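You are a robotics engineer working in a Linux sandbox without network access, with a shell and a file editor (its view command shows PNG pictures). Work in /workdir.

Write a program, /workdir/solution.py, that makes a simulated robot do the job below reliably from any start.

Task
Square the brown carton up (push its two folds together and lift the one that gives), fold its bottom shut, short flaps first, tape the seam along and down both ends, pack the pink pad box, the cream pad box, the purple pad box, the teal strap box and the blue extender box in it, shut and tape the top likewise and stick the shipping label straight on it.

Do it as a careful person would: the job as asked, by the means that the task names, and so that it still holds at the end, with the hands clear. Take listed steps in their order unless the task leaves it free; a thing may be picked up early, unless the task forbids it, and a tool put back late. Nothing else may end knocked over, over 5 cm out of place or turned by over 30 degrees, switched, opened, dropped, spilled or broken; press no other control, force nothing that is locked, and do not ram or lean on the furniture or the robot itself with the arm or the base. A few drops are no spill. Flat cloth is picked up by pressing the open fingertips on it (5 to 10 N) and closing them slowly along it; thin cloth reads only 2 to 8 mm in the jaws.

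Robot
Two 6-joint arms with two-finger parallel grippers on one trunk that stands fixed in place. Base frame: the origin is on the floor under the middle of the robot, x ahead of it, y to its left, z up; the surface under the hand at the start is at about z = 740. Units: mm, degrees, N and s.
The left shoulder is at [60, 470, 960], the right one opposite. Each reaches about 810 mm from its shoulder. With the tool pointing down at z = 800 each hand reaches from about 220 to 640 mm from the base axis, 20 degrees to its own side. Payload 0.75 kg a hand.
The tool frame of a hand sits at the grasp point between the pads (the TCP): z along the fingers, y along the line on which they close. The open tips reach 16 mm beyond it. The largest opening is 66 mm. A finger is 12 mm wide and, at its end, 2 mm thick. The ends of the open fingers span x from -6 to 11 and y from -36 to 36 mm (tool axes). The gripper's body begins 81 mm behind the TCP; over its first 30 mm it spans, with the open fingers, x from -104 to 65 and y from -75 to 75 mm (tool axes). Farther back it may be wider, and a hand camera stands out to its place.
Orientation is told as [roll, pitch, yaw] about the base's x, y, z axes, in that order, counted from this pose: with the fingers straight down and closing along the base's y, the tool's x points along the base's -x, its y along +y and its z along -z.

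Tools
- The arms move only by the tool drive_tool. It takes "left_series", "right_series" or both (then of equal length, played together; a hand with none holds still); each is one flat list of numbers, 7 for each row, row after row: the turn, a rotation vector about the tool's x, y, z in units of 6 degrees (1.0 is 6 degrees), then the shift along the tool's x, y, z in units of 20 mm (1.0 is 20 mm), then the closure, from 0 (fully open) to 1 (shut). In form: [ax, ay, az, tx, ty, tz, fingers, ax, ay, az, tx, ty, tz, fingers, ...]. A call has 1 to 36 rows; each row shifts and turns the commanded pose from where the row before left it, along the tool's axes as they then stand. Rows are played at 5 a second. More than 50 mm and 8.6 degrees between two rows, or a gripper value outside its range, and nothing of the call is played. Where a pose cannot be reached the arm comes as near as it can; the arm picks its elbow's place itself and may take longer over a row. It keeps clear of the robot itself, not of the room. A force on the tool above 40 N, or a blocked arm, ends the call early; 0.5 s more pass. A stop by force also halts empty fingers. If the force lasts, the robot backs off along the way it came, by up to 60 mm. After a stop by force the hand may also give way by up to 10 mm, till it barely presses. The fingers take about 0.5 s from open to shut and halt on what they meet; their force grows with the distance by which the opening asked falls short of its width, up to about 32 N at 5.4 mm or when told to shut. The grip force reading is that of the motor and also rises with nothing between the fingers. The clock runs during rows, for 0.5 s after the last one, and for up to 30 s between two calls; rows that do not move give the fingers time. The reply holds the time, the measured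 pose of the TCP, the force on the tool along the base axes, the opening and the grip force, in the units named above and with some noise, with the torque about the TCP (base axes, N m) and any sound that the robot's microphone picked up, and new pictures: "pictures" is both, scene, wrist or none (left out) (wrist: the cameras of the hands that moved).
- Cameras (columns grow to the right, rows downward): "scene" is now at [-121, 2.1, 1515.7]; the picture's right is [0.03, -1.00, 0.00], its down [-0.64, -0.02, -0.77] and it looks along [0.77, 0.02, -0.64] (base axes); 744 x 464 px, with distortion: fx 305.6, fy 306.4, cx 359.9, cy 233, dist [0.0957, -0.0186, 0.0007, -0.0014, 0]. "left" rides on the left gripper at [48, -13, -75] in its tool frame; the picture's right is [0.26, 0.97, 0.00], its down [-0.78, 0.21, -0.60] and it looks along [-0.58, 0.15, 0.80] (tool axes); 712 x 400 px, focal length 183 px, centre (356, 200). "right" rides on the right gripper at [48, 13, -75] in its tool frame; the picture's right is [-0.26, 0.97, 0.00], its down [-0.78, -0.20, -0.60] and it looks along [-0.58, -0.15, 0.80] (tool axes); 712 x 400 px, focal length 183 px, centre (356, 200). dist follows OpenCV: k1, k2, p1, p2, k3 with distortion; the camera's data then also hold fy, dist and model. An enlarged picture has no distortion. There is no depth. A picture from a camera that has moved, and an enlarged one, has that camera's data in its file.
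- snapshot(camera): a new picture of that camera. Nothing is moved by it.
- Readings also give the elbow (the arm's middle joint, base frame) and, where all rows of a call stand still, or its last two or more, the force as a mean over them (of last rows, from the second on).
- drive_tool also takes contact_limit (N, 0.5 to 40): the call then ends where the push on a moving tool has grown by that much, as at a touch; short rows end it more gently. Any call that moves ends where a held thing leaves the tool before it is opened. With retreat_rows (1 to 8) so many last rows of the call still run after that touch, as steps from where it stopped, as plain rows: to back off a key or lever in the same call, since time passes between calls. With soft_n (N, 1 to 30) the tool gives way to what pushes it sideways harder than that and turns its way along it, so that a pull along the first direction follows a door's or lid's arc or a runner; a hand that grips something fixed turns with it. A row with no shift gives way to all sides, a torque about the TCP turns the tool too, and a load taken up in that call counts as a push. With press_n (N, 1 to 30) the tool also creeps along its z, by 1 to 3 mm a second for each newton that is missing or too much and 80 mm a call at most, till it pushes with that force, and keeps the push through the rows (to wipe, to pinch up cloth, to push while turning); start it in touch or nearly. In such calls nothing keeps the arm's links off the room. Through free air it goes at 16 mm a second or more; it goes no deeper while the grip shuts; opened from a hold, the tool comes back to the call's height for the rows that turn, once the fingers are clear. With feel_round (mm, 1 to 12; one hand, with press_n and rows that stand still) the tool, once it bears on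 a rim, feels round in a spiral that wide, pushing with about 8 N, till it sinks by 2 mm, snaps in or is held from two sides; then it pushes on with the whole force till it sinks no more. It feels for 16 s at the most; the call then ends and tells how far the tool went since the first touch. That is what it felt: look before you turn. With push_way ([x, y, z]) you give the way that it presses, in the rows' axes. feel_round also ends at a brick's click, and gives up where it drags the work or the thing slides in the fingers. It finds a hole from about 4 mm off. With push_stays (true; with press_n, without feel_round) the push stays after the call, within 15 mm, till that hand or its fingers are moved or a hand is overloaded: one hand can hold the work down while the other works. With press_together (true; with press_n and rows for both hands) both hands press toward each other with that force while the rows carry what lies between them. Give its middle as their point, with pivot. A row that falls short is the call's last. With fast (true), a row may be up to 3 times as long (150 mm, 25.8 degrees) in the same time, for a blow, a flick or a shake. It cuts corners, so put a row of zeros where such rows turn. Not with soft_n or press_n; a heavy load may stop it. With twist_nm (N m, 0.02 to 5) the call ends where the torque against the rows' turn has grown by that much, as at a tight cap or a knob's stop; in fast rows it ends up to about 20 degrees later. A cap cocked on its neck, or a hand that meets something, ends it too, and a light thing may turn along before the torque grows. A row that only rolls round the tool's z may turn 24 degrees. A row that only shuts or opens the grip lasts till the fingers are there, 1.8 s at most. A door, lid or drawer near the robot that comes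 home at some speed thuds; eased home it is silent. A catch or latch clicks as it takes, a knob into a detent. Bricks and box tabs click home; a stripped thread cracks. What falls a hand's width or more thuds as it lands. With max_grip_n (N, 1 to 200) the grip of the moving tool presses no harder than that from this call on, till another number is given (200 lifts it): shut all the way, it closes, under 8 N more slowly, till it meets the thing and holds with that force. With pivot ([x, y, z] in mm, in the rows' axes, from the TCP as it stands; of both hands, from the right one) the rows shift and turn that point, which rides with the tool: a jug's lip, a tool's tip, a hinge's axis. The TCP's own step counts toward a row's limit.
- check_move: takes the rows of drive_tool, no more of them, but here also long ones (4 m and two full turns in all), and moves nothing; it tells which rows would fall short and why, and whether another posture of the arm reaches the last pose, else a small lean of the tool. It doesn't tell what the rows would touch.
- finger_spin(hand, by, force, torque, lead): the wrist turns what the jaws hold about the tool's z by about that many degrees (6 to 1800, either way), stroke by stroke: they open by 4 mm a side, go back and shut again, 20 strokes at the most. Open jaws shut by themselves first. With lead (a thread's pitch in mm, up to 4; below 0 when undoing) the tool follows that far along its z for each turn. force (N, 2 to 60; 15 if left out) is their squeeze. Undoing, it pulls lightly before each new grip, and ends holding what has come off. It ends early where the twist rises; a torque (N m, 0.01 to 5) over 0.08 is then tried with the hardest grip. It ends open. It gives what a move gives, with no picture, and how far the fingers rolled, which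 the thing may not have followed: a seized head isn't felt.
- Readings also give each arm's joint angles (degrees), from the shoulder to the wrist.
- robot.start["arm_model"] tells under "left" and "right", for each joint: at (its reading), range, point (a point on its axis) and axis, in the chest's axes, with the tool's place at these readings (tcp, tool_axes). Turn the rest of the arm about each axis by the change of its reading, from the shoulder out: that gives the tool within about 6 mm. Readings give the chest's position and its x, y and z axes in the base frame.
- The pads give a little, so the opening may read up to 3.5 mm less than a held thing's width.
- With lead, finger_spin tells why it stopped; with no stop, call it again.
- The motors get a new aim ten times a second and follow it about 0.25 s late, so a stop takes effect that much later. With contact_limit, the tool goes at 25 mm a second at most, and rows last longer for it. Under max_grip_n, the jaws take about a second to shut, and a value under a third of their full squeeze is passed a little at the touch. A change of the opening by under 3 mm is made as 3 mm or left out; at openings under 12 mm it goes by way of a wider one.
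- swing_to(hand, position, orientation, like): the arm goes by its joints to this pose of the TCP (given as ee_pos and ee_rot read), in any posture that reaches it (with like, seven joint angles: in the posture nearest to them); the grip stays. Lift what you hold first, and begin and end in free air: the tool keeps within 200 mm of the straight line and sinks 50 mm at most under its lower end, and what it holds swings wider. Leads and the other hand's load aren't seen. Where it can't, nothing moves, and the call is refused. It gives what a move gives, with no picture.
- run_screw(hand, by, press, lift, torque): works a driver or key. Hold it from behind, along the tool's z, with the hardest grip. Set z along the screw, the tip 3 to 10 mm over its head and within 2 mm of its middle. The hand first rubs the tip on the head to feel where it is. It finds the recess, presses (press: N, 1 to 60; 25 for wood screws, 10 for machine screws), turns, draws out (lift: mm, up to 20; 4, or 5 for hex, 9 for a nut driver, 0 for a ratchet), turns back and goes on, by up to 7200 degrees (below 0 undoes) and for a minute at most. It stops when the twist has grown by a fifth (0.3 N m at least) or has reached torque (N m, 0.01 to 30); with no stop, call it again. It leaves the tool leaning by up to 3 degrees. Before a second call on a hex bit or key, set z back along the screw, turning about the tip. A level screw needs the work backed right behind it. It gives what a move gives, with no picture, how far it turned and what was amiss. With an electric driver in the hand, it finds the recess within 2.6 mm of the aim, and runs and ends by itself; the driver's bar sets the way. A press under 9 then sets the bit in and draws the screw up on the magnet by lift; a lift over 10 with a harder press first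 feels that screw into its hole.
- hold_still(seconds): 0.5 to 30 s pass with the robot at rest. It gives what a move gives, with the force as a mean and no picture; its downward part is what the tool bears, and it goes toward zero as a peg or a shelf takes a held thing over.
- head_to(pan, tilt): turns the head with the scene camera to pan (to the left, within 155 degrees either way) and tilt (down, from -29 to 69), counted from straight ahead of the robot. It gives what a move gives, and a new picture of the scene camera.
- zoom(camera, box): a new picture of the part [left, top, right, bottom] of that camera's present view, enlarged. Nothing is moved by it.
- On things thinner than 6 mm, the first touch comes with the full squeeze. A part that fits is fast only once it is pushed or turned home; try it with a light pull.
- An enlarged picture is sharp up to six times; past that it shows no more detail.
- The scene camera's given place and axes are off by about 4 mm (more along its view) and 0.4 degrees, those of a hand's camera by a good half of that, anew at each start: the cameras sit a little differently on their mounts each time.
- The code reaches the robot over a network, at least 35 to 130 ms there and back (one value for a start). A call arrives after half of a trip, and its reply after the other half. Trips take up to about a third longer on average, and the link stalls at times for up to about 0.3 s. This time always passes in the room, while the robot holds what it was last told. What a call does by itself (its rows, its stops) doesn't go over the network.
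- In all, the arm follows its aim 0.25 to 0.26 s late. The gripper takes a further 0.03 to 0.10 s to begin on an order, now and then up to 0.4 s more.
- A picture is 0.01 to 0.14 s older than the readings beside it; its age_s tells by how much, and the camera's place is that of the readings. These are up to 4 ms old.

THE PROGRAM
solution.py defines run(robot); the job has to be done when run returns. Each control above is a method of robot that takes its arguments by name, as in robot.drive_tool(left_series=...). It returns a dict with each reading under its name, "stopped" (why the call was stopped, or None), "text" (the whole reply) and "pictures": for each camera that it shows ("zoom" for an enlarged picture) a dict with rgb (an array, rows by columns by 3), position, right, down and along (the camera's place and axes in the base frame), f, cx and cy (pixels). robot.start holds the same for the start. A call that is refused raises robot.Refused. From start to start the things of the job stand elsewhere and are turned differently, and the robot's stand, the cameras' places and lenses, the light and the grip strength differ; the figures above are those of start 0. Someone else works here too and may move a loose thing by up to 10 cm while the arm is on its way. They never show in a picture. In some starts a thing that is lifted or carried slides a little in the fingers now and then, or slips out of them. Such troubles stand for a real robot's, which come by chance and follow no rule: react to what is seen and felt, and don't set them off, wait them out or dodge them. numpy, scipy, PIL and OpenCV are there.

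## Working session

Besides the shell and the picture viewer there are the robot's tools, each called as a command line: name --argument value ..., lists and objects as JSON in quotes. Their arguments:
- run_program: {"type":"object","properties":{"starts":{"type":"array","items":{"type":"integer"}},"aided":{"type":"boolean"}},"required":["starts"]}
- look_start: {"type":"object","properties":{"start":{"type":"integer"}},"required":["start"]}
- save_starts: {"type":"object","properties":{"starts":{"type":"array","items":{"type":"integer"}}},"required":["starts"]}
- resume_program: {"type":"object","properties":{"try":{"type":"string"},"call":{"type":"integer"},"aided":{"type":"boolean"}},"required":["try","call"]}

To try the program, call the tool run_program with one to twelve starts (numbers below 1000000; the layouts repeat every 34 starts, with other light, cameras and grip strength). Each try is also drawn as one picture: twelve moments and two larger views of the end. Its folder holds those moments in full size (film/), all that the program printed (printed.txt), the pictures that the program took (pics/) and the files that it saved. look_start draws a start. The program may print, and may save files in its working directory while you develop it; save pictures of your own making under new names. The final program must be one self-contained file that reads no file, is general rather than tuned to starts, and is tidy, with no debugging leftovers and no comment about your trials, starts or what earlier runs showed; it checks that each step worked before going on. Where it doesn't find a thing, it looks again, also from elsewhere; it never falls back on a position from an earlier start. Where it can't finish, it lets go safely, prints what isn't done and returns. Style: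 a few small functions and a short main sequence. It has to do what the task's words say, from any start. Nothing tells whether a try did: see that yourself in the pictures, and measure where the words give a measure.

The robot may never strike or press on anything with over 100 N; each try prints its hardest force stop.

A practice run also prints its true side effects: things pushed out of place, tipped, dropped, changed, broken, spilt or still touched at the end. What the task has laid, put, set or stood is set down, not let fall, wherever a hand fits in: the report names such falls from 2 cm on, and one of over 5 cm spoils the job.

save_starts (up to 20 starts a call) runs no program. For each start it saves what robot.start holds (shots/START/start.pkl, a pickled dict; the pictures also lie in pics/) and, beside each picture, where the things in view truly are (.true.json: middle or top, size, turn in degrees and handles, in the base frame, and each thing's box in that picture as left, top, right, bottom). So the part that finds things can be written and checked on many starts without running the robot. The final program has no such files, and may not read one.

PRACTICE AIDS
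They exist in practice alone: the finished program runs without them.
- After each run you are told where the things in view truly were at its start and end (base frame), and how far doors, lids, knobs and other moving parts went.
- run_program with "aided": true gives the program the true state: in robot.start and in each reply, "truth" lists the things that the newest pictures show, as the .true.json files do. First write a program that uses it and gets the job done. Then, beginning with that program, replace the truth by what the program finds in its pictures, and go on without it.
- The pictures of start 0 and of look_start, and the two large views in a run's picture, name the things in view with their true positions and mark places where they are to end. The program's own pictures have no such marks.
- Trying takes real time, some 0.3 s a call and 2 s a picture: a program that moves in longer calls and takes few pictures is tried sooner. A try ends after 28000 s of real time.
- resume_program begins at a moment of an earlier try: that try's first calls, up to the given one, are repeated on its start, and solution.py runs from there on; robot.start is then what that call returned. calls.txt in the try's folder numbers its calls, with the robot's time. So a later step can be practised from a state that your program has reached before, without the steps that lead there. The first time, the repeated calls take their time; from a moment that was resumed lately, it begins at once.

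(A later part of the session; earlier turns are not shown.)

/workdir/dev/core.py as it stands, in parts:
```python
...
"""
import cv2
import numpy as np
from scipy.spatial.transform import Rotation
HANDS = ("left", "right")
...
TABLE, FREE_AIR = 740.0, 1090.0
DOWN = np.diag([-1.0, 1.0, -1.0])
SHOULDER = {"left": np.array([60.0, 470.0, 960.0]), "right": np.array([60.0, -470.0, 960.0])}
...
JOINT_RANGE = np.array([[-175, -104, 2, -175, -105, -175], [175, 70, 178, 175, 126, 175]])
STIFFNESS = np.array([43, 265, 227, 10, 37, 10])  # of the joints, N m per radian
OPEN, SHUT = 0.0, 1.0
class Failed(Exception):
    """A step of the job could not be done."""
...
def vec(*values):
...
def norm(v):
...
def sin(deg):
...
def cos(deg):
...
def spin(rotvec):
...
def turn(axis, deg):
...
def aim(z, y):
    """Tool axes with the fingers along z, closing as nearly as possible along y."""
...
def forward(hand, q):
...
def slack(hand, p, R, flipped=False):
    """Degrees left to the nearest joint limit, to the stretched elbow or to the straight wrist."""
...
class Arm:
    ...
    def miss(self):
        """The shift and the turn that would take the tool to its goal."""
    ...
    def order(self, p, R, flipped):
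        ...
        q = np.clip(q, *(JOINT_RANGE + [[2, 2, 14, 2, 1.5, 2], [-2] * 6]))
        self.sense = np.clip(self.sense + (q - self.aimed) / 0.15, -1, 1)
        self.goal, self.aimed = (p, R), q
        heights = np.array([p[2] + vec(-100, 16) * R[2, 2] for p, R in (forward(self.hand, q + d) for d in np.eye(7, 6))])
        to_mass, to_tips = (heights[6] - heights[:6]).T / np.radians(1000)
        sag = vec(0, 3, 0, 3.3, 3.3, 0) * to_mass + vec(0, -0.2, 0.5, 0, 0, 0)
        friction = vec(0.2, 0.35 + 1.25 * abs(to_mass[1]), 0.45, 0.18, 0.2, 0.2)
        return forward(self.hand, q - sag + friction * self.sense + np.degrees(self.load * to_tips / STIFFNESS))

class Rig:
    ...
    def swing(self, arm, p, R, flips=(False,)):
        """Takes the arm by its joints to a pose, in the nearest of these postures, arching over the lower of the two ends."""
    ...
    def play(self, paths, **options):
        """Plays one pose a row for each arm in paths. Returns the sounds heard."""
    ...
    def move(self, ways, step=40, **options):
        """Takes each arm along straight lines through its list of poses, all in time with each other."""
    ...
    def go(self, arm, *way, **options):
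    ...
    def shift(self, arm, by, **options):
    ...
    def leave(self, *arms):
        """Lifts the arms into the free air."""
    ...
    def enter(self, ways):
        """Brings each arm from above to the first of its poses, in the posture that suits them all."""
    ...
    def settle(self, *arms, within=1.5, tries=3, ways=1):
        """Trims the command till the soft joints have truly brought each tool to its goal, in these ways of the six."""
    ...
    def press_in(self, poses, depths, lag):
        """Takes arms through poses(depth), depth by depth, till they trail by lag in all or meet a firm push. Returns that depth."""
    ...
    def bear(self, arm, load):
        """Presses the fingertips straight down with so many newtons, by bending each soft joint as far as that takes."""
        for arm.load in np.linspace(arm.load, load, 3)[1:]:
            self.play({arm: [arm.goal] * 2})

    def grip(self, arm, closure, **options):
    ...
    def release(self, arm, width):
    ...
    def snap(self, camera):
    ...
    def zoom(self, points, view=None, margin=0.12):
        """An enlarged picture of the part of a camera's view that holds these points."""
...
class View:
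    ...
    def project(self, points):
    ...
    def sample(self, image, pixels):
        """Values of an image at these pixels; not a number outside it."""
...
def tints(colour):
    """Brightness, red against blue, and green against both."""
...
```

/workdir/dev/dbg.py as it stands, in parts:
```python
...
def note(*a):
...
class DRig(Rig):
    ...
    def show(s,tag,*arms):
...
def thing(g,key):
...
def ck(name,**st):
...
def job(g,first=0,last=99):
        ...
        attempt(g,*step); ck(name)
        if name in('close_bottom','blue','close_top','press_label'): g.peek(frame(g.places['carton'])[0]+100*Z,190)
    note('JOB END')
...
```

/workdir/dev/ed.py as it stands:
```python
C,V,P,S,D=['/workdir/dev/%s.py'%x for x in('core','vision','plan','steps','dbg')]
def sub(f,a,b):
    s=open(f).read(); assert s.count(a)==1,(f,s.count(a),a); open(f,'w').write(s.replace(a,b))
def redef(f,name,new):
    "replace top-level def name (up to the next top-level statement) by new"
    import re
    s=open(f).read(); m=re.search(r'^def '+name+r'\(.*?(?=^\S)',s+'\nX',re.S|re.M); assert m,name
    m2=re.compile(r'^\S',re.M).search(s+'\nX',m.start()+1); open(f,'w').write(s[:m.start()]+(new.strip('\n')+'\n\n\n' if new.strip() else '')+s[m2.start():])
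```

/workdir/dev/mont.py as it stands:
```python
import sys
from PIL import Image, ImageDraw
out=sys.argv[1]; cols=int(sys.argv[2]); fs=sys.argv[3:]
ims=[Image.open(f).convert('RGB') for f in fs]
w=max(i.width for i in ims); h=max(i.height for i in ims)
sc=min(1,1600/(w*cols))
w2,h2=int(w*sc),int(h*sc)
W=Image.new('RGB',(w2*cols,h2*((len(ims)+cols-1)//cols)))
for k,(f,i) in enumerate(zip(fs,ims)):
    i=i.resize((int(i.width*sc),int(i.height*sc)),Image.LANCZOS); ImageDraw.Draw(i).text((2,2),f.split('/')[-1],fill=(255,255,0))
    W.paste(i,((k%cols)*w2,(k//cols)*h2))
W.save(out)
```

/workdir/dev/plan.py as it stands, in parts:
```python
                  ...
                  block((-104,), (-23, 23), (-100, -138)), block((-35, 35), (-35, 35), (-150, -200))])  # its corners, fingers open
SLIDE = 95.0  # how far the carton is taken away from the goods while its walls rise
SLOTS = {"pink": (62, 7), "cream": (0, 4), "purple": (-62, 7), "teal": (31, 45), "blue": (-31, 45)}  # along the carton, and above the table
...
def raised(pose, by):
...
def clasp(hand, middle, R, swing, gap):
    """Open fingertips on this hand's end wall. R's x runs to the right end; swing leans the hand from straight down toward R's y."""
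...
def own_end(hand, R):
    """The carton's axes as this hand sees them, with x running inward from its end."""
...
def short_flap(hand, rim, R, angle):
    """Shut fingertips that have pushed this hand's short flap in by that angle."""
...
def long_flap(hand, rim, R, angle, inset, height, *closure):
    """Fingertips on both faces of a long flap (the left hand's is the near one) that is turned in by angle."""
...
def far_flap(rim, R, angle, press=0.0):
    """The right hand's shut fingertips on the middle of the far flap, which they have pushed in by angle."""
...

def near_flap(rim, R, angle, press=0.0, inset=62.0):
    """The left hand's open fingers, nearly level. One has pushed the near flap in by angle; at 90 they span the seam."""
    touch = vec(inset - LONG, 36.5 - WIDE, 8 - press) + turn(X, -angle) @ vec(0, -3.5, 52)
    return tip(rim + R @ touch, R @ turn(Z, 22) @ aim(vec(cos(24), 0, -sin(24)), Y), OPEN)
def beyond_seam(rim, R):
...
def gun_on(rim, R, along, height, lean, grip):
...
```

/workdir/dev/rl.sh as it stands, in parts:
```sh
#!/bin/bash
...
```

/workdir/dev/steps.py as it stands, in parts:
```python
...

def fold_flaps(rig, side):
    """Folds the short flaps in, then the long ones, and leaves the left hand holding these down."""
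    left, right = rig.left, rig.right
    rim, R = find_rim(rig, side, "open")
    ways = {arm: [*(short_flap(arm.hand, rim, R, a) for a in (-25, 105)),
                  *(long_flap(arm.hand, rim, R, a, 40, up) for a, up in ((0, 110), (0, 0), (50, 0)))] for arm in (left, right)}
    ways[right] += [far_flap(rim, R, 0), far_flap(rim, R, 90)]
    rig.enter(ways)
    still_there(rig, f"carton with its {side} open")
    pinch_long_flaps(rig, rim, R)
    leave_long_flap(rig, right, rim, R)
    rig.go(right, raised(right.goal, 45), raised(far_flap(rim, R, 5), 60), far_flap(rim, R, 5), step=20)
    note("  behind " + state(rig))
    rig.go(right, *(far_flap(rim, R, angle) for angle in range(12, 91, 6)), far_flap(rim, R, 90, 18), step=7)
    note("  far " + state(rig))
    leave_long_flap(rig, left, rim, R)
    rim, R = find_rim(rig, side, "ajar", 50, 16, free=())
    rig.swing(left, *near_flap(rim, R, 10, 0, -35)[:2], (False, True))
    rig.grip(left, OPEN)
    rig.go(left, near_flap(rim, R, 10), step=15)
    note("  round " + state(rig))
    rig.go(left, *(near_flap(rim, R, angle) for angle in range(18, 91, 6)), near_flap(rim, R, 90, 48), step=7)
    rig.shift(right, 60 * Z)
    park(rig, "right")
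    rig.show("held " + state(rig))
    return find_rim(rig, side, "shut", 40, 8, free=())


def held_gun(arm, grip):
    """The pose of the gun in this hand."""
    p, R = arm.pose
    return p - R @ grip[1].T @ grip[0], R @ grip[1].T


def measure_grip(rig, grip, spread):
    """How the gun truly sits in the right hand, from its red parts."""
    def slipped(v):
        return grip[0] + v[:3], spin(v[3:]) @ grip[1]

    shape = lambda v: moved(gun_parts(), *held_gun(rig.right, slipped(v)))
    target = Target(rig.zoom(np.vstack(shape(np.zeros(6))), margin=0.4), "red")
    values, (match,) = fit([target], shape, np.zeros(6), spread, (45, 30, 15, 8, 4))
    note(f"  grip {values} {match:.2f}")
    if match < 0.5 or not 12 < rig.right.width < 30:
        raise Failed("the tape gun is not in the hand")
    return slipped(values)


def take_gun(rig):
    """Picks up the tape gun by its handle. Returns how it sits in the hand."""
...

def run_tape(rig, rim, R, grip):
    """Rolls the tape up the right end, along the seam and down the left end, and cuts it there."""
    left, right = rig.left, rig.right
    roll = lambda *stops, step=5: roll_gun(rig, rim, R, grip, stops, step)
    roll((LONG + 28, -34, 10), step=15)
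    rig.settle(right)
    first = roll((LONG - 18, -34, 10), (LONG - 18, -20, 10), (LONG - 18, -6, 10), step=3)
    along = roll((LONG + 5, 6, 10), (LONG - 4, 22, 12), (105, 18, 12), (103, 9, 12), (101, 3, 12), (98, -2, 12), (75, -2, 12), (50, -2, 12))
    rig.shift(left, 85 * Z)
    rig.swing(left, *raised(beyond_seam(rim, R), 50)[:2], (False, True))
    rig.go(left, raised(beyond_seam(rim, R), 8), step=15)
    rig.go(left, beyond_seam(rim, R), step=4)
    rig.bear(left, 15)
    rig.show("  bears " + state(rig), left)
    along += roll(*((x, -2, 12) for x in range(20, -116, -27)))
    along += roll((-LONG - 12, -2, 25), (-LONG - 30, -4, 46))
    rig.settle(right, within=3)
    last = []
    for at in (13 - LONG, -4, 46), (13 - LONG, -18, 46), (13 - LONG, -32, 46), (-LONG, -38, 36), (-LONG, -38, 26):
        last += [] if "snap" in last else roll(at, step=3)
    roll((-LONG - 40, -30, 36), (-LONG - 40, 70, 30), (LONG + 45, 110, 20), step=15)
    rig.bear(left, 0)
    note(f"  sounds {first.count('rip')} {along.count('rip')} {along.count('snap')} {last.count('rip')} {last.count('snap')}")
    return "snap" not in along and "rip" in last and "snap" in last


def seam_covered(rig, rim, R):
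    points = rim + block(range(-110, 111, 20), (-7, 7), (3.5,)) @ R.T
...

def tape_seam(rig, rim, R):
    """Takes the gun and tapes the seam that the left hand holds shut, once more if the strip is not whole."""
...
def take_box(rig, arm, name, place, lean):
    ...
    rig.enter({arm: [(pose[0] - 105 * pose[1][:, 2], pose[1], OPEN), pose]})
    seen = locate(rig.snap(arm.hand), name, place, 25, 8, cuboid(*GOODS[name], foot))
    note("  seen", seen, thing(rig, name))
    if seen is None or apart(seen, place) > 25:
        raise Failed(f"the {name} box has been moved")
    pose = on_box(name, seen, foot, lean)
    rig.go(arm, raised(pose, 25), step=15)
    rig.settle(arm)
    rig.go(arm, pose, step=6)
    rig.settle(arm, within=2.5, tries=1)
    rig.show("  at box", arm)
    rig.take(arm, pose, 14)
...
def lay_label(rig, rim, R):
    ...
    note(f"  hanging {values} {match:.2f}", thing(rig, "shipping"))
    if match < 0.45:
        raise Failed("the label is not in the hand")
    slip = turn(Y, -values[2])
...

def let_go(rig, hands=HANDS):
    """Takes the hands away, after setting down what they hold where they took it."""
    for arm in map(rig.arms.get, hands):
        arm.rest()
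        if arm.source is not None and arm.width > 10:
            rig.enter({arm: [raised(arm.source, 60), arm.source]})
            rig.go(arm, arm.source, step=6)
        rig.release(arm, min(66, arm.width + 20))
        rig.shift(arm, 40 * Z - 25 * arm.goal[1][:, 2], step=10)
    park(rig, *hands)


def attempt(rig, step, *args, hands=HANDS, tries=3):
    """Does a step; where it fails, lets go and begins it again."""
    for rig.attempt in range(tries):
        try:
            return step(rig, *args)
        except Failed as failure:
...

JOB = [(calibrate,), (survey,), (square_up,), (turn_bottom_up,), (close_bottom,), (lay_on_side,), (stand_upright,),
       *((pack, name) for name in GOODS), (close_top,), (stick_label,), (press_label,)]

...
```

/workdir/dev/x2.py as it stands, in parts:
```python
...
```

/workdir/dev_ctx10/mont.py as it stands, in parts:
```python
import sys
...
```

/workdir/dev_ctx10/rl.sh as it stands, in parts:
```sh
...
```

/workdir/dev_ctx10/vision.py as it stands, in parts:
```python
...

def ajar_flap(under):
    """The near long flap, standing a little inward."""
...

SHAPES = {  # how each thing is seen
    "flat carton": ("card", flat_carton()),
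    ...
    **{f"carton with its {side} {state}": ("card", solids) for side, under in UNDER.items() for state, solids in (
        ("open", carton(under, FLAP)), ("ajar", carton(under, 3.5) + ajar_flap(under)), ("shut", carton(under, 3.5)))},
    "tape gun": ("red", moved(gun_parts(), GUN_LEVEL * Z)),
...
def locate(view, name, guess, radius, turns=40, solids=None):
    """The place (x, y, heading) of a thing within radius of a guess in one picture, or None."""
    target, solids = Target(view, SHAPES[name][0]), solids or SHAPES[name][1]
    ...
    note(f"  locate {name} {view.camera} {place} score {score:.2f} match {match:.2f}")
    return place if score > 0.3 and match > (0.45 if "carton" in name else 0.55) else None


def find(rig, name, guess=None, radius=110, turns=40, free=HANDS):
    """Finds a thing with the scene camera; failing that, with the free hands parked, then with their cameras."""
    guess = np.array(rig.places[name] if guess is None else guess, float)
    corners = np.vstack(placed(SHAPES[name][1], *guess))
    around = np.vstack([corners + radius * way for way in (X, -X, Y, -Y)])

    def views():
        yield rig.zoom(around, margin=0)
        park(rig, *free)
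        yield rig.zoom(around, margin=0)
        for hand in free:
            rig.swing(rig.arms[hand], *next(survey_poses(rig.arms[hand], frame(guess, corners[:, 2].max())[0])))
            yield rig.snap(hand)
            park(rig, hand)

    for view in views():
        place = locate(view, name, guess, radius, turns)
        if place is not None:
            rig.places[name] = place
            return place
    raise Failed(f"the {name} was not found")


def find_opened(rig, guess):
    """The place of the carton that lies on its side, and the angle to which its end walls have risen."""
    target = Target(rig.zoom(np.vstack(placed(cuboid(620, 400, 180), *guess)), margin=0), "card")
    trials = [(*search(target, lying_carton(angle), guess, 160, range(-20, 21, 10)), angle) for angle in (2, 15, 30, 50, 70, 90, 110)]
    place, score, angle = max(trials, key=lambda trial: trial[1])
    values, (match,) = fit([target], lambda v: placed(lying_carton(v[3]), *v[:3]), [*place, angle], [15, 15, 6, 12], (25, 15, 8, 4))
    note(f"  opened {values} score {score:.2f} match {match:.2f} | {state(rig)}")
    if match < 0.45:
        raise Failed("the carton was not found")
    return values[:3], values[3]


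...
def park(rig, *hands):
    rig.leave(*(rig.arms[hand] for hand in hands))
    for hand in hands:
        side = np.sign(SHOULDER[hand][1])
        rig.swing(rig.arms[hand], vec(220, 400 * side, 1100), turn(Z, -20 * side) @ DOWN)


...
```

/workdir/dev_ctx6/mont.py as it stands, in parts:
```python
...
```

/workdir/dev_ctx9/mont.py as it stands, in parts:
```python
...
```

```bash
cd /workdir && python3 - <<'EOF'
exec(open('dev/ed.py').read())
sub(C,"np.array([43, 265, 227, 10, 37, 10])","np.array([160, 210, 250, 70, 70, 10])")
sub(C,"import cv2\n","from contextlib import suppress\n\nimport cv2\n")
sub(C,'''        for arm.load in np.linspace(arm.load, load, 3)[1:]:
            self.play({arm: [arm.goal] * 2})
''','''        for arm.load in np.linspace(arm.load, load, 3)[1:]:
            self.play({arm: [arm.goal] * 2})
''')
# vision
redef(V,'ajar_flap','''
def long_flaps(under, *angles):
    """The near long flap, and the far one, turned in by these angles."""
    hinge, flap = vec(0, 3.5 - WIDE, under + 2 * DEEP), block((3.5 - LONG, LONG - 3.5), (-3.5, 0), (0, FLAP))
    return [(flap @ turn(X, angle) + hinge) * vec(1, side, 1) for angle, side in zip(angles, (1, -1))]
''')
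sub(V,'''        ("open", carton(under, FLAP)), ("ajar", carton(under, 3.5) + ajar_flap(under)), ("shut", carton(under, 3.5)))},''',
'''        ("open", carton(under, FLAP)), ("ajar", carton(under, 3.5) + long_flaps(under, 22)),
        ("loose", carton(under, 3.5) + long_flaps(under, 51, 51)), ("shut", carton(under, 3.5)))},''')
sub(V,'''    """The place (x, y, heading) of a thing within radius of a guess in one picture, or None."""''','''    """The place (x, y, heading) within radius of a guess where a thing best fits one picture, and how well: up to 2."""''')
sub(V,'''    return place if score > 0.3 and match > (0.45 if "carton" in name else 0.55) else None
''','''    return place, score + match * (score > 0.4)


def surroundings(name, guess, radius):
    corners = np.vstack(placed(SHAPES[name][1], *guess))
    return np.vstack([corners + radius * way for way in (X, -X, Y, -Y)])
''')
redef(V,'find','''
def find(rig, name, guess=None, radius=110, turns=40, free=HANDS):
    """Finds a thing with the scene camera; failing that, farther afield with the free hands parked, then with their cameras."""
    guess = np.array(rig.places[name] if guess is None else guess, float)

    def views():
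        yield rig.zoom(surroundings(name, guess, radius), margin=0), radius, turns
        park(rig, *free)
        yield rig.zoom(surroundings(name, guess, radius + 80), margin=0), radius + 80, min(88, turns + 24)
        for arm in map(rig.arms.get, free):
            for pose in [pose for pose in survey_poses(arm, frame(guess, TABLE + 120)[0]) if slack(arm.hand, *pose) > 10][:2]:
                rig.swing(arm, *pose)
                view = rig.snap(arm.hand)
                park(rig, arm.hand)
                yield view, radius + 40, turns

    for view, *scope in views():
        place, quality = locate(view, name, guess, *scope)
        if quality > SURE:
            rig.places[name] = place
            return place
    raise Failed(f"the {name} was not found")


def recognise(rig, names, guess, radius=110):
    """Which of these shapes the carton has now."""
    park(rig, *HANDS)
    view = rig.zoom(np.vstack([surroundings(name, guess, radius) for name in names]), margin=0)
    found = {name: locate(view, name, guess, radius) for name in names}
    name = max(found, key=lambda name: found[name][1])
    if found[name][1] > SURE:
        rig.places["carton"] = found[name][0]
    return name
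''')
sub(V,'''SHAPES = {''','''SURE = 1.1  # how well a shape has to fit a picture
SHAPES = {''')
sub(V,'''    if match < 0.45:
        raise Failed("the carton was not found")''','''    if score + match < 0.9:
        raise Failed("the carton was not found")''')
# plan
sub(P,'''def near_flap(rim, R, angle, press=0.0, inset=62.0):''','''def near_flap(rim, R, angle, inset=62.0):''')
sub(P,"36.5 - WIDE, 8 - press)","36.5 - WIDE, 8)")
# steps
redef(S,'tumble','''
def tumble(rig, before, after, end, heights, touch):
    """Clasps the carton by its end walls, rolls it away from the robot and sets it down at the place end.

    heights are those of its walls' middle before and after; touch is where it is held, from that middle.
    """
    rolled = recognise(rig, (before, after), (rig.places["carton"] + end) / 2, 110 + apart(rig.places["carton"], end) / 2) == after
    start = find(rig, after if rolled else before, rig.places["carton"])
    if rolled and apart(start, end) < 25:
        return

    def held(share, lift, gap):
        angle = 90 if rolled else 90 * share
        height = heights[0] * cos(angle) + heights[1] * sin(angle) + lift
        middle, R = frame(start + (end - start) * min(1, 2 * share), TABLE + height)
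        return {arm: clasp(arm.hand, middle + R @ turn(X, -angle) @ touch, R, 90 - angle, gap) for arm in rig.arms.values()}

    each = lambda *rows: {arm: [row[arm] for row in rows] for arm in rig.arms.values()}
    rig.enter(each(held(0, 0, 25), *(held(share, 25, -8) for share in np.linspace(0, 1, 5)), held(1, 0, 8)))
    still_there(rig, after if rolled else before)
    rig.settle(rig.left, rig.right, within=3)
    gap = -rig.press_in(lambda depth: held(0, 0, -depth), range(0, 17, 2), 15)
    steps = [(0, 8), (0, 16), *((share, 25) for share in np.linspace(0, 1, 25)), *((1, lift) for lift in (15, 10, 6, 3, 0, -2))]
    rig.play(each(*(held(*step, gap) for step in steps)))
    rig.show(f"  down {state(rig)}")
    if "bottom open" in after:
        true_up(rig, end)
    back = lambda arm, by, up: (arm.goal[0] - own_end(arm.hand, frame(end)[1]) @ X * (by - gap) + up * Z, arm.goal[1])
    rig.move({arm: [back(arm, 8, 0), back(arm, 20, 35)] for arm in rig.arms.values()}, step=5)
    park(rig, *HANDS)
    rig.places["carton"] = find(rig, after, end, 60)
''')
redef(S,'fold_flaps','''
def fold_flaps(rig, side):
    """Folds the short flaps in, then the long ones, and leaves the left hand on these."""
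    left, right = rig.left, rig.right
    rim, R = find_rim(rig, side, "open")
    ways = {arm: [*(short_flap(arm.hand, rim, R, a) for a in (-25, 105)),
                  *(long_flap(arm.hand, rim, R, a, 40, up) for a, up in ((0, 110), (0, 0), (50, 0)))] for arm in (left, right)}
    ways[right] += [far_flap(rim, R, 0), far_flap(rim, R, 90)]
    rig.enter(ways)
    still_there(rig, f"carton with its {side} open")
    pinch_long_flaps(rig, rim, R)
    leave_long_flap(rig, right, rim, R)
    rig.go(right, raised(right.goal, 45), raised(far_flap(rim, R, 5), 60), far_flap(rim, R, 5), step=20)
    note("  behind " + state(rig))
    rig.go(right, *(far_flap(rim, R, angle) for angle in range(12, 91, 6)), far_flap(rim, R, 90, 18), step=7)
    note("  far " + state(rig))
    leave_long_flap(rig, left, rim, R)
    rim, R = find_rim(rig, side, "ajar", 50, 16, free=())
    rig.swing(left, *near_flap(rim, R, 10, -35)[:2], (False, True))
    rig.grip(left, OPEN)
    rig.go(left, near_flap(rim, R, 10), step=15)
    note("  round " + state(rig))
    rig.go(left, *(near_flap(rim, R, angle) for angle in range(18, 91, 6)), step=7)
    rig.bear(left, HOLD)
    rig.shift(right, 60 * Z)
    park(rig, "right")


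def hold_shut(rig, side):
    """Leaves the left hand holding all four flaps down; those that have been folded before need only a push."""
    state = recognise(rig, [f"carton with its {side} {state}" for state in ("open", "loose", "shut")], rig.places["carton"]).split()[-1]
    if state == "open":
        return fold_flaps(rig, side)
    pose = near_flap(*find_rim(rig, side, state), 90)
    rig.enter({rig.left: [raised(pose, 75), pose]})
    rig.go(rig.left, pose, step=6)
    rig.bear(rig.left, HOLD)
''')
redef(S,'run_tape','''
def run_tape(rig, rim, R, grip):
    """Rolls the tape up the right end, along the seam and down the left end, and cuts it there."""
    left, right = rig.left, rig.right
    roll = lambda *stops, step=5: roll_gun(rig, rim, R, grip, stops, step)
    roll((LONG + 28, -32, 10), step=15)
    rig.settle(right)
    roll((LONG - 18, -32, 10), (LONG - 18, -19, 10), (LONG - 18, -6, 10), step=3)
    roll((LONG + 5, 6, 10), (LONG - 4, 22, 12), (105, 18, 12), (103, 9, 12), (101, 3, 12), (98, -2, 12), (75, -2, 12), (50, -2, 12))
    rig.bear(left, 0)
    rig.shift(left, 50 * Z)
    rig.swing(left, *raised(beyond_seam(rim, R), 50)[:2], (False, True))
    rig.go(left, raised(beyond_seam(rim, R), 8), step=15)
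    rig.go(left, beyond_seam(rim, R), step=4)
    with suppress(Failed):
        rig.bear(left, HOLD)
    rig.show("  bears " + state(rig), left)
    roll(*((x, -2, 12) for x in range(20, -116, -27)), (-LONG - 12, -2, 25), (-LONG - 30, -4, 46))
    rig.settle(right, within=3)
    for at in (13 - LONG, -4, 46), (13 - LONG, -18, 46), (13 - LONG, -32, 46), (-LONG, -38, 36), (-LONG, -38, 26):
        if "snap" in roll(at, step=3):
            break
    roll((-LONG - 40, -30, 36), (-LONG - 40, 70, 30), (LONG + 45, 110, 20), step=15)
''')
redef(S,'seam_covered','''
def taped(view, rim, R, xs, zs):
    """Whether the seam is of a warmer colour than the card beside it at all these places."""
    warm = lambda *ys: view.sample(tints(view.colour)[1], view.project(rim + block(xs, ys, zs) @ R.T))
    note("  warm", view.camera, np.round([warm(-7, 7).min(), warm(-7, 7).max(), np.median(warm(-50, 50))], 2).tolist())
    return warm(-7, 7).min() > np.median(warm(-50, 50)) + 0.25


def check_tape(rig, side):
    """Looks at the seam from above, and at each end from the hand on that side."""
    rim, R = find_rim(rig, side, "shut")
    whole = taped(rig.zoom(rim + block((-LONG, LONG), (-55, 55), (0,)) @ R.T), rim, R, range(-110, 111, 20), (3.5,))
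    for arm, end in (rig.left, -1), (rig.right, 1):
        wall, eye = rim + R @ vec(end * LONG, 0, -25), rim + R @ vec(end * (LONG + 100), -20, 100)
        rig.swing(arm, eye, aim(wall - eye, -end * R[:, 1]) @ turn(Y, 20), (False, True))
        whole &= taped(rig.snap(arm.hand), rim, R, (end * LONG,), (-10, -22, -32))
        park(rig, arm.hand)
    if not whole:
        raise Failed("the tape does not stick all along")
''')
redef(S,'tape_seam','''
def tape_seam(rig, side):
    """Takes the gun and tapes the seam that the left hand holds shut."""
    rim, R = find_rim(rig, side, "shut", 40, 8, free=("right",))
    grip = take_gun(rig)
    stroke = (LONG + 40, 40, 10), (LONG + 28, -32, 10), (-100, 12, 12), (-LONG - 15, 0, 45), (-LONG - 15, -30, 45)
    rig.enter({rig.right: [gun_on(rim, R, *at, grip) for at in stroke]})
    run_tape(rig, rim, R, measure_grip(rig, grip, [5, 1.5, 0.4, 1, 8, 2]))


def close(rig, side):
    """Folds and tapes one side. Until the top is done, the gun is laid where it is out of the way."""
    hold_shut(rig, side)
    rig.show("held " + state(rig)); ck("held_" + side)
    attempt(rig, tape_seam, side, hands=("right",))
    rig.bear(rig.left, 0)
    park(rig, "left")
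    put_gun(rig, rig.gun_home if side == "top" else vec(480, min(rig.gun_home[1], -560), 5))
    check_tape(rig, side)
''')
redef(S,'close_bottom','');redef(S,'close_top','')
sub(S,"(close_bottom,)",'(close, "bottom")'); sub(S,"(close_top,)",'(close, "top")')
sub(P,"SLIDE = 95.0","HOLD = 16.0  # the newtons with which the left hand keeps the carton in place\nSLIDE = 95.0")
sub(S,'''    seen = locate(rig.snap(arm.hand), name, place, 25, 8, cuboid(*GOODS[name], foot))''','''    seen, quality = locate(rig.snap(arm.hand), name, place, 25, 8, cuboid(*GOODS[name], foot))''')
sub(S,'''    if seen is None or apart(seen, place) > 25:''','''    if quality < SURE or apart(seen, place) > 25:''')
sub(S,'''    rig.go(arm, raised(pose, 25), step=15)
    rig.settle(arm)
    rig.go(arm, pose, step=6)
    rig.settle(arm, within=2.5, tries=1)
''','''    for up in (35, 21):
        rig.go(arm, raised(pose, up), step=12)
        rig.settle(arm)
    rig.go(arm, raised(pose, 6), step=4)
    rig.show("  astride", arm)
    if arm.miss[2] < -6:
        raise Failed(f"a finger has landed on the {name} box")
    rig.go(arm, pose, step=4)
    rig.settle(arm, within=2.5, tries=1)
''')
redef(S,'let_go','''
def let_go(rig, hands=HANDS):
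    """Takes the hands away, after setting down what they hold where they took it."""
    for arm in map(rig.arms.get, hands):
        arm.load = 0
        with suppress(Failed):
            if arm.source is not None and arm.width > 10:
                rig.enter({arm: [raised(arm.source, 60), arm.source]})
                rig.go(arm, arm.source, step=6)
        for back in (15, 10):
            with suppress(Failed):
                rig.release(arm, min(66, arm.width + 10))
                rig.go(arm, raised((arm.pose[0] - back * arm.pose[1][:, 2], arm.pose[1]), 20), step=10)
    for hand in hands * 2:
        with suppress(Failed):
            park(rig, hand)
''')
sub(V,'''    rig.leave(*(rig.arms[hand] for hand in hands))
    for hand in hands:
        side = np.sign(SHOULDER[hand][1])
        rig.swing(rig.arms[hand], vec(220, 400 * side, 1100), turn(Z, -20 * side) @ DOWN)
''','''    rig.leave(*map(rig.arms.get, hands))
    for arm in map(rig.arms.get, hands):
        side = np.sign(SHOULDER[arm.hand][1])
        if norm(arm.pose[0] - vec(220, 400 * side, 1100)) > 15:
            rig.swing(arm, vec(220, 400 * side, 1100), turn(Z, -20 * side) @ DOWN)
''')
sub(D,"if name in('close_bottom','blue','close_top','press_label')","if name in('blue','press_label')")
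EOF
cat > dev/e30.py <<'EOF'
side='top' if rim[2]<880 else 'bottom'
g.go(g.left,near_flap(rim,R,90),step=10); g.bear(g.left,HOLD); g.show('held')
tape_seam(g,side)
g.bear(g.left,0); park(g,'left')
put_gun(g,vec(480,-560,5)); note(state(g)); check_tape(g,side)
EOF
python3 dev/build.py e30.py 074_start15 held 074_start21 held 074_start10 held2 074_start33 held
```

```text
resume 074_start15 at 192 295.9
resume 074_start21 at 180 270.9
resume 074_start10 at 619 971.1
resume 074_start33 at 206 304.3
```

resume_program --try "074_start15" --call 192 --aided true

```text
start 15: the program ran to its end; ended at 428 s after 86 calls; force stops 0; side effects: order gun is still touched; picture: runs/077_start15/film.png
truly, at the start (base frame, mm): pink pad box middle [365.0, 66.0, 767.0], turned -178.0 degrees; brown carton inside top [411.0, -207.0, 828.0], turned -94.0 degrees; cream pad box middle [510.0, 65.0, 767.0], turned 177.0 degrees; purple pad box middle [320.0, 152.0, 767.0], turned 180.0 degrees; teal strap box middle [443.0, 152.0, 764.0], turned -177.0 degrees; blue extender box middle [555.0, 151.0, 764.0], turned 176.0 degrees; shipping label middle [708.0, -387.0, 815.0], turned -114.0 degrees; brown carton left wall middle [458.0, -175.0, 749.0], turned to 2.0 degrees (shut 90.0, open 0.0); brown carton front bottom flap middle [362.0, -203.0, 742.0], turned to 0.0 degrees (shut 90.0, open 0.0); brown carton left bottom flap middle [368.0, -168.0, 749.0], turned to 0.0 degrees (shut 90.0, open 0.0); brown carton back wall middle [443.0, -379.0, 752.0], turned to 178.0 degrees (shut 90.0, open 0.0); brown carton front top flap middle [549.0, -217.0, 742.0], turned to 0.0 degrees (shut 90.0, open 0.0); brown carton left top flap middle [548.0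, -182.0, 749.0], turned to 0.0 degrees (shut 90.0, open 0.0); brown carton back bottom flap middle [349.0, -372.0, 752.0], turned to 0.0 degrees (shut 90.0, open 0.0); brown carton back top flap middle [536.0, -387.0, 752.0], turned to 0.0 degrees (shut 90.0, open 0.0); goods board middle [435.0, 109.0, 744.0], turned 90.0 degrees
truly, at the end (base frame, mm): brown carton middle [263.0, -136.0, 876.0], turned -77.0 degrees; pink pad box middle [365.0, 66.0, 767.0], turned -178.0 degrees; brown carton inside top [348.0, -117.0, 921.0], turned -77.0 degrees; cream pad box middle [510.0, 65.0, 767.0], turned 177.0 degrees; purple pad box middle [320.0, 152.0, 767.0], turned 180.0 degrees; teal strap box middle [443.0, 152.0, 764.0], turned -177.0 degrees; blue extender box middle [555.0, 151.0, 764.0], turned 176.0 degrees; shipping label middle [708.0, -387.0, 815.0], turned -114.0 degrees; red tape gun middle [425.0, -570.0, 1015.0], turned 6.0 degrees; brown carton right wall middle [374.0, -234.0, 876.0], turned to 91.0 degrees (shut 90.0, open 0.0); brown carton right bottom flap middle [364.0, -192.0, 923.0], turned to 89.9 degrees (shut 90.0, open 0.0); label feeder middle [732.0, -398.0, 777.0], turned -114.0 degrees
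truly, parts that move: brown carton left wall turns from 90 (shut) to 0 (open) degrees: 2 at the start, 2 to 91.9 on the way, 91 at the end; brown carton front bottom flap turns from 90 (shut) to 0 (open) degrees: 0 at the start, 0 to 90.3 on the way, 89.8 at the end; brown carton left bottom flap turns from 90 (shut) to 0 (open) degrees: 0 at the start, 0 to 90 on the way, 89.9 at the end; brown carton back wall turns from 90 (shut) to 0 (open) degrees: 178 at the start, 88.1 to 178 on the way, 89 at the end; brown carton front top flap turns from 90 (shut) to 0 (open) degrees: 0 at the start, 0 to 3.6 on the way, 1.5 at the end; brown carton left top flap turns from 90 (shut) to 0 (open) degrees: 0 at the start, 0 to 0.7 on the way, 0.7 at the end; brown carton back bottom flap turns from 90 (shut) to 0 (open) degrees: 0 at the start, 0 to 90.3 on the way, 90.2 at the end; brown carton back top flap turns from 90 (shut) to 0 (open) degrees: 0 at the start, 0 to 0 on the way, 0 at the end
EXC Failed('the tape gun is not in the hand')
```

```bash
cd /workdir && dev/rl.sh 077 "held L" | cut -c1-130; grep "bears\|held L" runs/077*/log.txt | sed 's/.* L p/L p/' | cut -c1-100;  python3 dev/x2.py 2>/dev/null >/dev/null; ls runs/077*/pics | grep png | tail -4
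```

```text
== 077_start15
[195] held L p[356.7 -151.7 948.2] e[-0.1 0.7 2.7] F[-0 -2 8] w65.7 R p[219.5 -399.4 1100.3] e[-0.5 0.6 0.3] F[7 3 
[210] lifted pivot -2.7 O-err [-1.3 3.2 -1.8] w 21.9 
[211] grip [-1.4 0.6 -3.9 0.1 -4.2 0.4] 0.82
[214] REFUSED swing_to it found no way there; nothing moved
[220] grip [2.7 1 0.1 0.3 0.6 -0.4] 0.71
[221] [152 -32 10] w 21.9 T[142 -7 -38] M[149 1 -34] F 3 C [294 -245] -76
[225] [106 -32 10] w 21.9 T[119 -4 -34] M[119 3 -30] F 17 C [291 -233] -76 rip
[226] [106 -19 10] w 21.9 T[114 -4 -22] M[116 2 -19] F 15 C [290 -230] -76
[227] [106 -6 10] w 21.9 T[115 -1 -10] M[116 4 -6] F 16 C [290 -230] -76
[228] [128 6 10] w 21.9 T[126 -2 3] M[129 4 6] F 11 C [290 -230] -76
[229] [120 22 12] w 21.9 T[115 -3 20] M[119 4 24] F 17 C [290 -230] -76
[230] [105 18 12] w 21.9 T[100 -4 17] M[104 3 21] F 13 C [290 -230] -76
[231] [103 9 12] w 21.9 T[105 -1 10] M[109 4 14] F 5 C [290 -230] -76
[232] [101 3 12] w 21.9 T[110 -4 6] M[112 3 10] F 7 C [290 -230] -76 rip
[233] [98 -2 12] w 22 T[112 -3 3] M[113 4 6] F 8 C [290 -230] -76
[234] [75 -2 12] w 22.6 T[100 -4 -2] M[93 1 1] F 19 C [286 -216] -77 rip
[235] [50 -2 12] w 24.2 T[94 -2 6] M[71 6 6] F 16 C [286 -216] -77 rip
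[245] bears C [265 -138 876] -77 tilt 90 back.b=90 back.wall=88 front.b=90 left.b=90 left.wall=92 right.b=90 L p[429.8
[246] [20 -2 12] w 22 T[22 -4 -7] M[20 -1 0] F 16 C [265 -138] -77
[247] [-7 -2 12] w 22.8 T[20 1 -6] M[10 3 1] F 20 C [265 -138] -77 rip
[248] [-34 -2 12] w 24.8 T[16 1 4] M[-16 7 5] F 16 C [265 -138] -77 rip
[249] [-61 -2 12] w 25.7 T[5 -4 13] M[-39 5 9] F 16 C [264 -136] -77
[250] [-88 -2 12] w 25.7 T[-36 -4 13] M[-78 5 12] F 12 C [264 -136] -77 rip
[251] [-115 -2 12] w 25.5 T[-62 -4 14] M[-106 4 13] F 13 C [264 -136] -77 rip
[252] [-136 -2 25] w 24.7 T[-95 -7 14] M[-131 -2 7] F 19 C [262 -136] -77 rip rip
[253] [-154 -4 46] w 23.4 T[-129 -4 13] M[-151 -1 3] F 30 C [263 -136] -77
[257] [-110 -4 46] w 23.6 T[-87 -0 13] M[-111 4 -0] F 24 C [264 -136] -77 rip rip rip
[258] [-110 -18 46] w 25 T[-76 -3 12] M[-107 7 -10] F 9 C [264 -136] -77
[259] [-110 -32 46] w 26 T[-68 -5 14] M[-104 6 -17] F 16 C [262 -137] -77 rip
[260] [-124 -38 36] w 26.9 T[-66 -4 12] M[-108 7 -14] F 24 C [261 -137] -77
[261] [-124 -38 26] w 27.1 T[-64 1 12] M[-110 11 -5] F 28 C [264 -136] -77
[262] [-164 -30 36] w 28.4 T[-106 -17 12] M[-153 -3 -17] F 23 C [248 -140] -77 rip
[263] [-164 70 30] w 22 T[-164 -21 49] M[-172 -8 56] F 26 C [251 -139] -77 rip
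[264] [168 110 20] w 22 T[166 -5 92] M[161 2 101] F 12 C [251 -139] -77 snap
[276] grip [-0.1 -0.1 0.5 -0 0.5 0 ] 0.01
[276] C [263 -136 876] -77 tilt 90 right.b=90 right.wall=91
L p[ 356.7 -151.7  948.2] e[-0.1  0.7  2.7] er[-0.4  0.1 -0.2] F[-0. -2.  8.] w65.7 R p[ 219.5 -399.
L p[ 429.8 -111.2  945.8] e[1.1 0.4 3.8] er[-0.7  0.   0.1] F[-3.  2. 22.] w17.8
249_zoom.png
260_zoom.png
320_zoom.png
321_scene.png
```

```bash
cd /workdir && python3 dev/mont.py view/a.png 2 runs/077*/pics/320_zoom.png runs/077*/pics/321_scene.png; grep -A3 "^\[276\] *grip" runs/077*/log.txt | cut -c1-200 | head -3; grep "at exc" runs/077*/log.txt | cut -c1-250
```

```text
[276]   grip [-0.1 -0.1  0.5 -0.   0.5  0. ] 0.01
[276] EXC Traceback (most recent call last):
  File "solution.py", line 1660, in run
[276] at exc L p[ 219.4  401.2 1099.3] e[-0.6  1.2 -0.7] er[0.  0.2 0.2] F[ 5. -3.  2.] w17.8 R p[ 405.7 -594.5  985.4] e[-0.9 -1.  -1.6] er[-0.5  0.5  0.6] F[ 0. -1.  3.] w21.8
```

View /workdir/view/a.png

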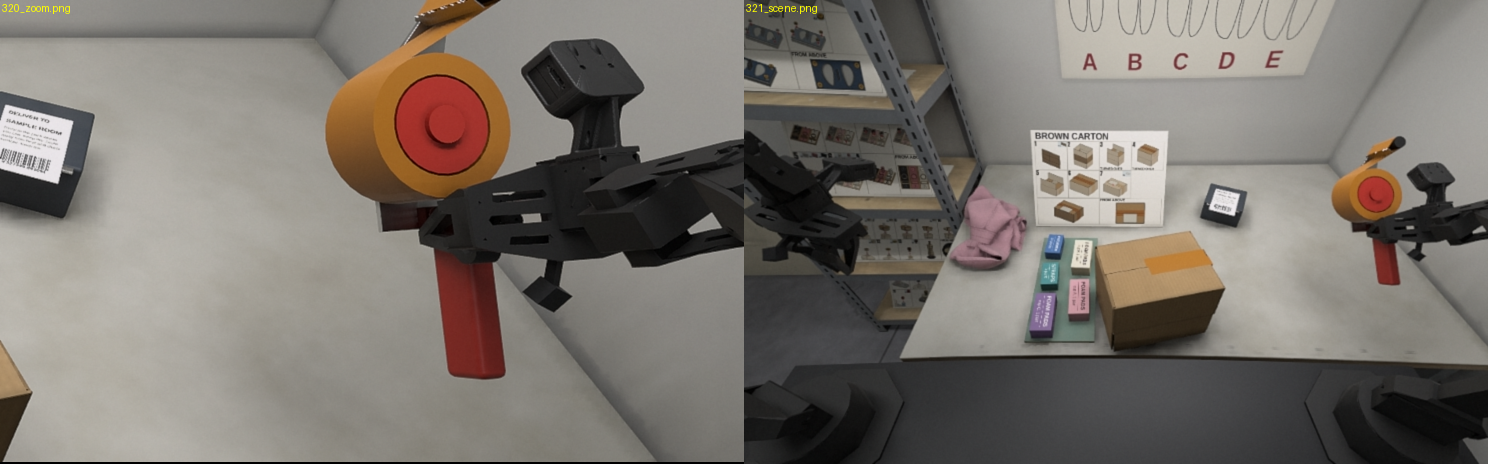

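```bash
cd /workdir && python3 - <<'EOF'
exec(open('dev/ed.py').read())
sub(C,'''        self.sense = np.clip(self.sense + (q - self.aimed) / 0.15, -1, 1)
        self.goal, self.aimed = (p, R), q
        heights = np.array([p[2] + vec(-100, 16) * R[2, 2] for p, R in (forward(self.hand, q + d) for d in np.eye(7, 6))])
        to_mass, to_tips = (heights[6] - heights[:6]).T / np.radians(1000)
''','''        heights = np.array([at[2] + vec(-100, 16) * axes[2, 2] for at, axes in (forward(self.hand, q + d) for d in np.eye(7, 6))])
        to_mass, to_tips = (heights[6] - heights[:6]).T / np.radians(1000)
        q += np.degrees(self.load * to_tips / STIFFNESS)
        self.sense = np.clip(self.sense + (q - self.aimed) / 0.15, -1, 1)
        self.goal, self.aimed = (p, R), q
''')
sub(C," + np.degrees(self.load * to_tips / STIFFNESS))",")")
redef(S,'measure_grip','''
def measure_grip(rig, grip, spread):
    """How the gun truly sits in the right hand, from its red parts."""
    def slipped(v):
        return grip[0] + v[:3], spin(v[3:]) @ grip[1]

    shape = lambda v: moved(gun_parts(), *held_gun(rig.right, slipped(v)))
    target = Target(rig.zoom(np.vstack(shape(np.zeros(6))), margin=0.4), "red")
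    for pivot in (0, 15, -15, 30, 45):
        values, (match,) = fit([target], shape, vec(0, 0, 0, 0, pivot, 0), spread, (45, 30, 15, 8, 4))
        note(f"  grip {values} {match:.2f}")
        if match > 0.5 and 12 < rig.right.width < 30:
            return slipped(values)
    raise Failed("the tape gun is not in the hand")
''')
redef(S,'run_tape','''
def follow(rig, side):
    """The carton's rim, seen anew unless the hands hide too much of it."""
    with suppress(Failed):
        find_rim(rig, side, "shut", 30, 8, free=())
    note("  follow", rig.places["carton"], thing(rig, "inside top"))
    return frame(rig.places["carton"], TABLE + UNDER[side] + 2 * DEEP)


def hold_beyond_seam(rig, rim, R):
    """Moves the left hand out of the gun's way, and lets it bear on the carton again."""
    left, pose = rig.left, beyond_seam(rim, R)
    rig.bear(left, 0)
    rig.shift(left, 50 * Z)
    rig.swing(left, *raised(pose, 50)[:2], (False, True))
    rig.go(left, raised(pose, 8), step=15)
    rig.go(left, pose, step=4)
    with suppress(Failed):
        rig.bear(left, HOLD)
    rig.show("  bears " + state(rig), left)


def run_tape(rig, side, grip):
    """Rolls the tape up the right end, along the seam and down the left end, and cuts it there."""
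    right = rig.right
    roll = lambda *stops, step=5: roll_gun(rig, rim, R, grip, stops, step)
    rim, R = follow(rig, side)
    roll((LONG + 28, -32, 10), step=15)
    rig.settle(right)
    roll(*((LONG - 15, height, 10) for height in (-32, -19, -6)), step=3)
    roll((LONG + 5, 6, 10), (LONG - 4, 22, 12))
    rim, R = follow(rig, side)
    roll((105, 18, 12), (103, 9, 12), (101, 3, 12), (98, -2, 12), (75, -2, 12), (50, -2, 12))
    hold_beyond_seam(rig, rim, R)
    rim, R = follow(rig, side)
    roll(*((x, -2, 12) for x in range(20, -116, -27)), (-LONG - 12, -2, 25), (-LONG - 30, -4, 46))
    rig.settle(right, within=3)
    rim, R = follow(rig, side)
    for at in (13 - LONG, -4, 46), (13 - LONG, -18, 46), (13 - LONG, -32, 46), (-LONG, -38, 36), (-LONG, -38, 26):
        if "snap" in roll(at, step=3):
            break
    roll((-LONG - 40, -30, 36), (-LONG - 40, 70, 30), (LONG + 45, 110, 20), step=15)
''')
sub(S,"run_tape(rig, rim, R, measure_grip(","run_tape(rig, side, measure_grip(")
sub(S,'''    rim, R = find_rim(rig, side, "shut", 40, 8, free=("right",))
    grip = take_gun(rig)''','''    rim, R = find_rim(rig, side, "shut", 40, 8, free=("right",))
    grip = take_gun(rig)''')
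EOF
python3 dev/build.py e30.py 074_start15 held 074_start21 held 074_start10 held2 074_start33 held
```

```text
resume 074_start15 at 192 295.9
resume 074_start21 at 180 270.9
resume 074_start10 at 619 971.1
resume 074_start33 at 206 304.3
```

resume_program --try "074_start15" --call 192 --aided true

```text
start 15: the program ran to its end; ended at 452 s after 108 calls; force stops 0; side effects: none; picture: runs/078_start15/film.png
truly, at the start (base frame, mm): pink pad box middle [365.0, 66.0, 767.0], turned -178.0 degrees; brown carton inside top [411.0, -207.0, 828.0], turned -94.0 degrees; cream pad box middle [510.0, 65.0, 767.0], turned 177.0 degrees; purple pad box middle [320.0, 152.0, 767.0], turned 180.0 degrees; teal strap box middle [443.0, 152.0, 764.0], turned -177.0 degrees; blue extender box middle [555.0, 151.0, 764.0], turned 176.0 degrees; shipping label middle [708.0, -387.0, 815.0], turned -114.0 degrees; brown carton left wall middle [458.0, -175.0, 749.0], turned to 2.0 degrees (shut 90.0, open 0.0); brown carton front bottom flap middle [362.0, -203.0, 742.0], turned to 0.0 degrees (shut 90.0, open 0.0); brown carton left bottom flap middle [368.0, -168.0, 749.0], turned to 0.0 degrees (shut 90.0, open 0.0); brown carton back wall middle [443.0, -379.0, 752.0], turned to 178.0 degrees (shut 90.0, open 0.0); brown carton front top flap middle [549.0, -217.0, 742.0], turned to 0.0 degrees (shut 90.0, open 0.0); brown carton left top flap middle [548.0, -182.0, 749.0], turned to 0.0 degrees (shut 90.0, open 0.0); brown carton back bottom flap middle [349.0, -372.0, 752.0], turned to 0.0 degrees (shut 90.0, open 0.0); brown carton back top flap middle [536.0, -387.0, 752.0], turned to 0.0 degrees (shut 90.0, open 0.0); goods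 board middle [435.0, 109.0, 744.0], turned 90.0 degrees
truly, at the end (base frame, mm): brown carton middle [306.0, -261.0, 876.0], turned -73.0 degrees; pink pad box middle [365.0, 66.0, 767.0], turned -178.0 degrees; brown carton inside top [389.0, -235.0, 921.0], turned -73.0 degrees; cream pad box middle [510.0, 65.0, 767.0], turned 177.0 degrees; purple pad box middle [320.0, 152.0, 767.0], turned 180.0 degrees; teal strap box middle [443.0, 152.0, 764.0], turned -177.0 degrees; blue extender box middle [555.0, 151.0, 764.0], turned 176.0 degrees; shipping label middle [708.0, -387.0, 815.0], turned -114.0 degrees; brown carton front bottom flap middle [347.0, -248.0, 927.0], turned to 90.2 degrees (shut 90.0, open 0.0); brown carton right bottom flap middle [410.0, -308.0, 923.0], turned to 90.0 degrees (shut 90.0, open 0.0); brown carton right wall middle [425.0, -349.0, 876.0], turned to 91.7 degrees (shut 90.0, open 0.0); brown carton back bottom flap middle [429.0, -217.0, 927.0], turned to 90.3 degrees (shut 90.0, open 0.0); brown carton left bottom flap middle [366.0, -157.0, 923.0], turned to 90.0 degrees (shut 90.0, open 0.0); brown carton front top flap middle [306.0, -261.0, 783.0], turned to -0.2 degrees (shut 90.0, open 0.0); brown carton left wall middle [352.0, -116.0, 876.0], turned to 91.7 degrees (shut 90.0, open 0.0); brown carton back wall middle [470.0, -204.0, 876.0], turned to 88.3 degrees (shut 90.0, open 0.0)
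truly, parts that move: brown carton left wall turns from 90 (shut) to 0 (open) degrees: 2 at the start, 2 to 91.9 on the way, 91.7 at the end; brown carton front bottom flap turns from 90 (shut) to 0 (open) degrees: 0 at the start, 0 to 90.3 on the way, 90.2 at the end; brown carton left bottom flap turns from 90 (shut) to 0 (open) degrees: 0 at the start, 0 to 90 on the way, 90 at the end; brown carton back wall turns from 90 (shut) to 0 (open) degrees: 178 at the start, 88.1 to 178 on the way, 88.3 at the end; brown carton front top flap turns from 90 (shut) to 0 (open) degrees: 0 at the start, -0.2 to 3.6 on the way, -0.2 at the end; brown carton left top flap turns from 90 (shut) to 0 (open) degrees: 0 at the start, 0 to 0 on the way, 0 at the end; brown carton back bottom flap turns from 90 (shut) to 0 (open) degrees: 0 at the start, 0 to 90.3 on the way, 90.3 at the end; brown carton back top flap turns from 90 (shut) to 0 (open) degrees: 0 at the start, 0 to 0 on the way, 0 at the end
EXC Failed('the tape does not stick all along')
```

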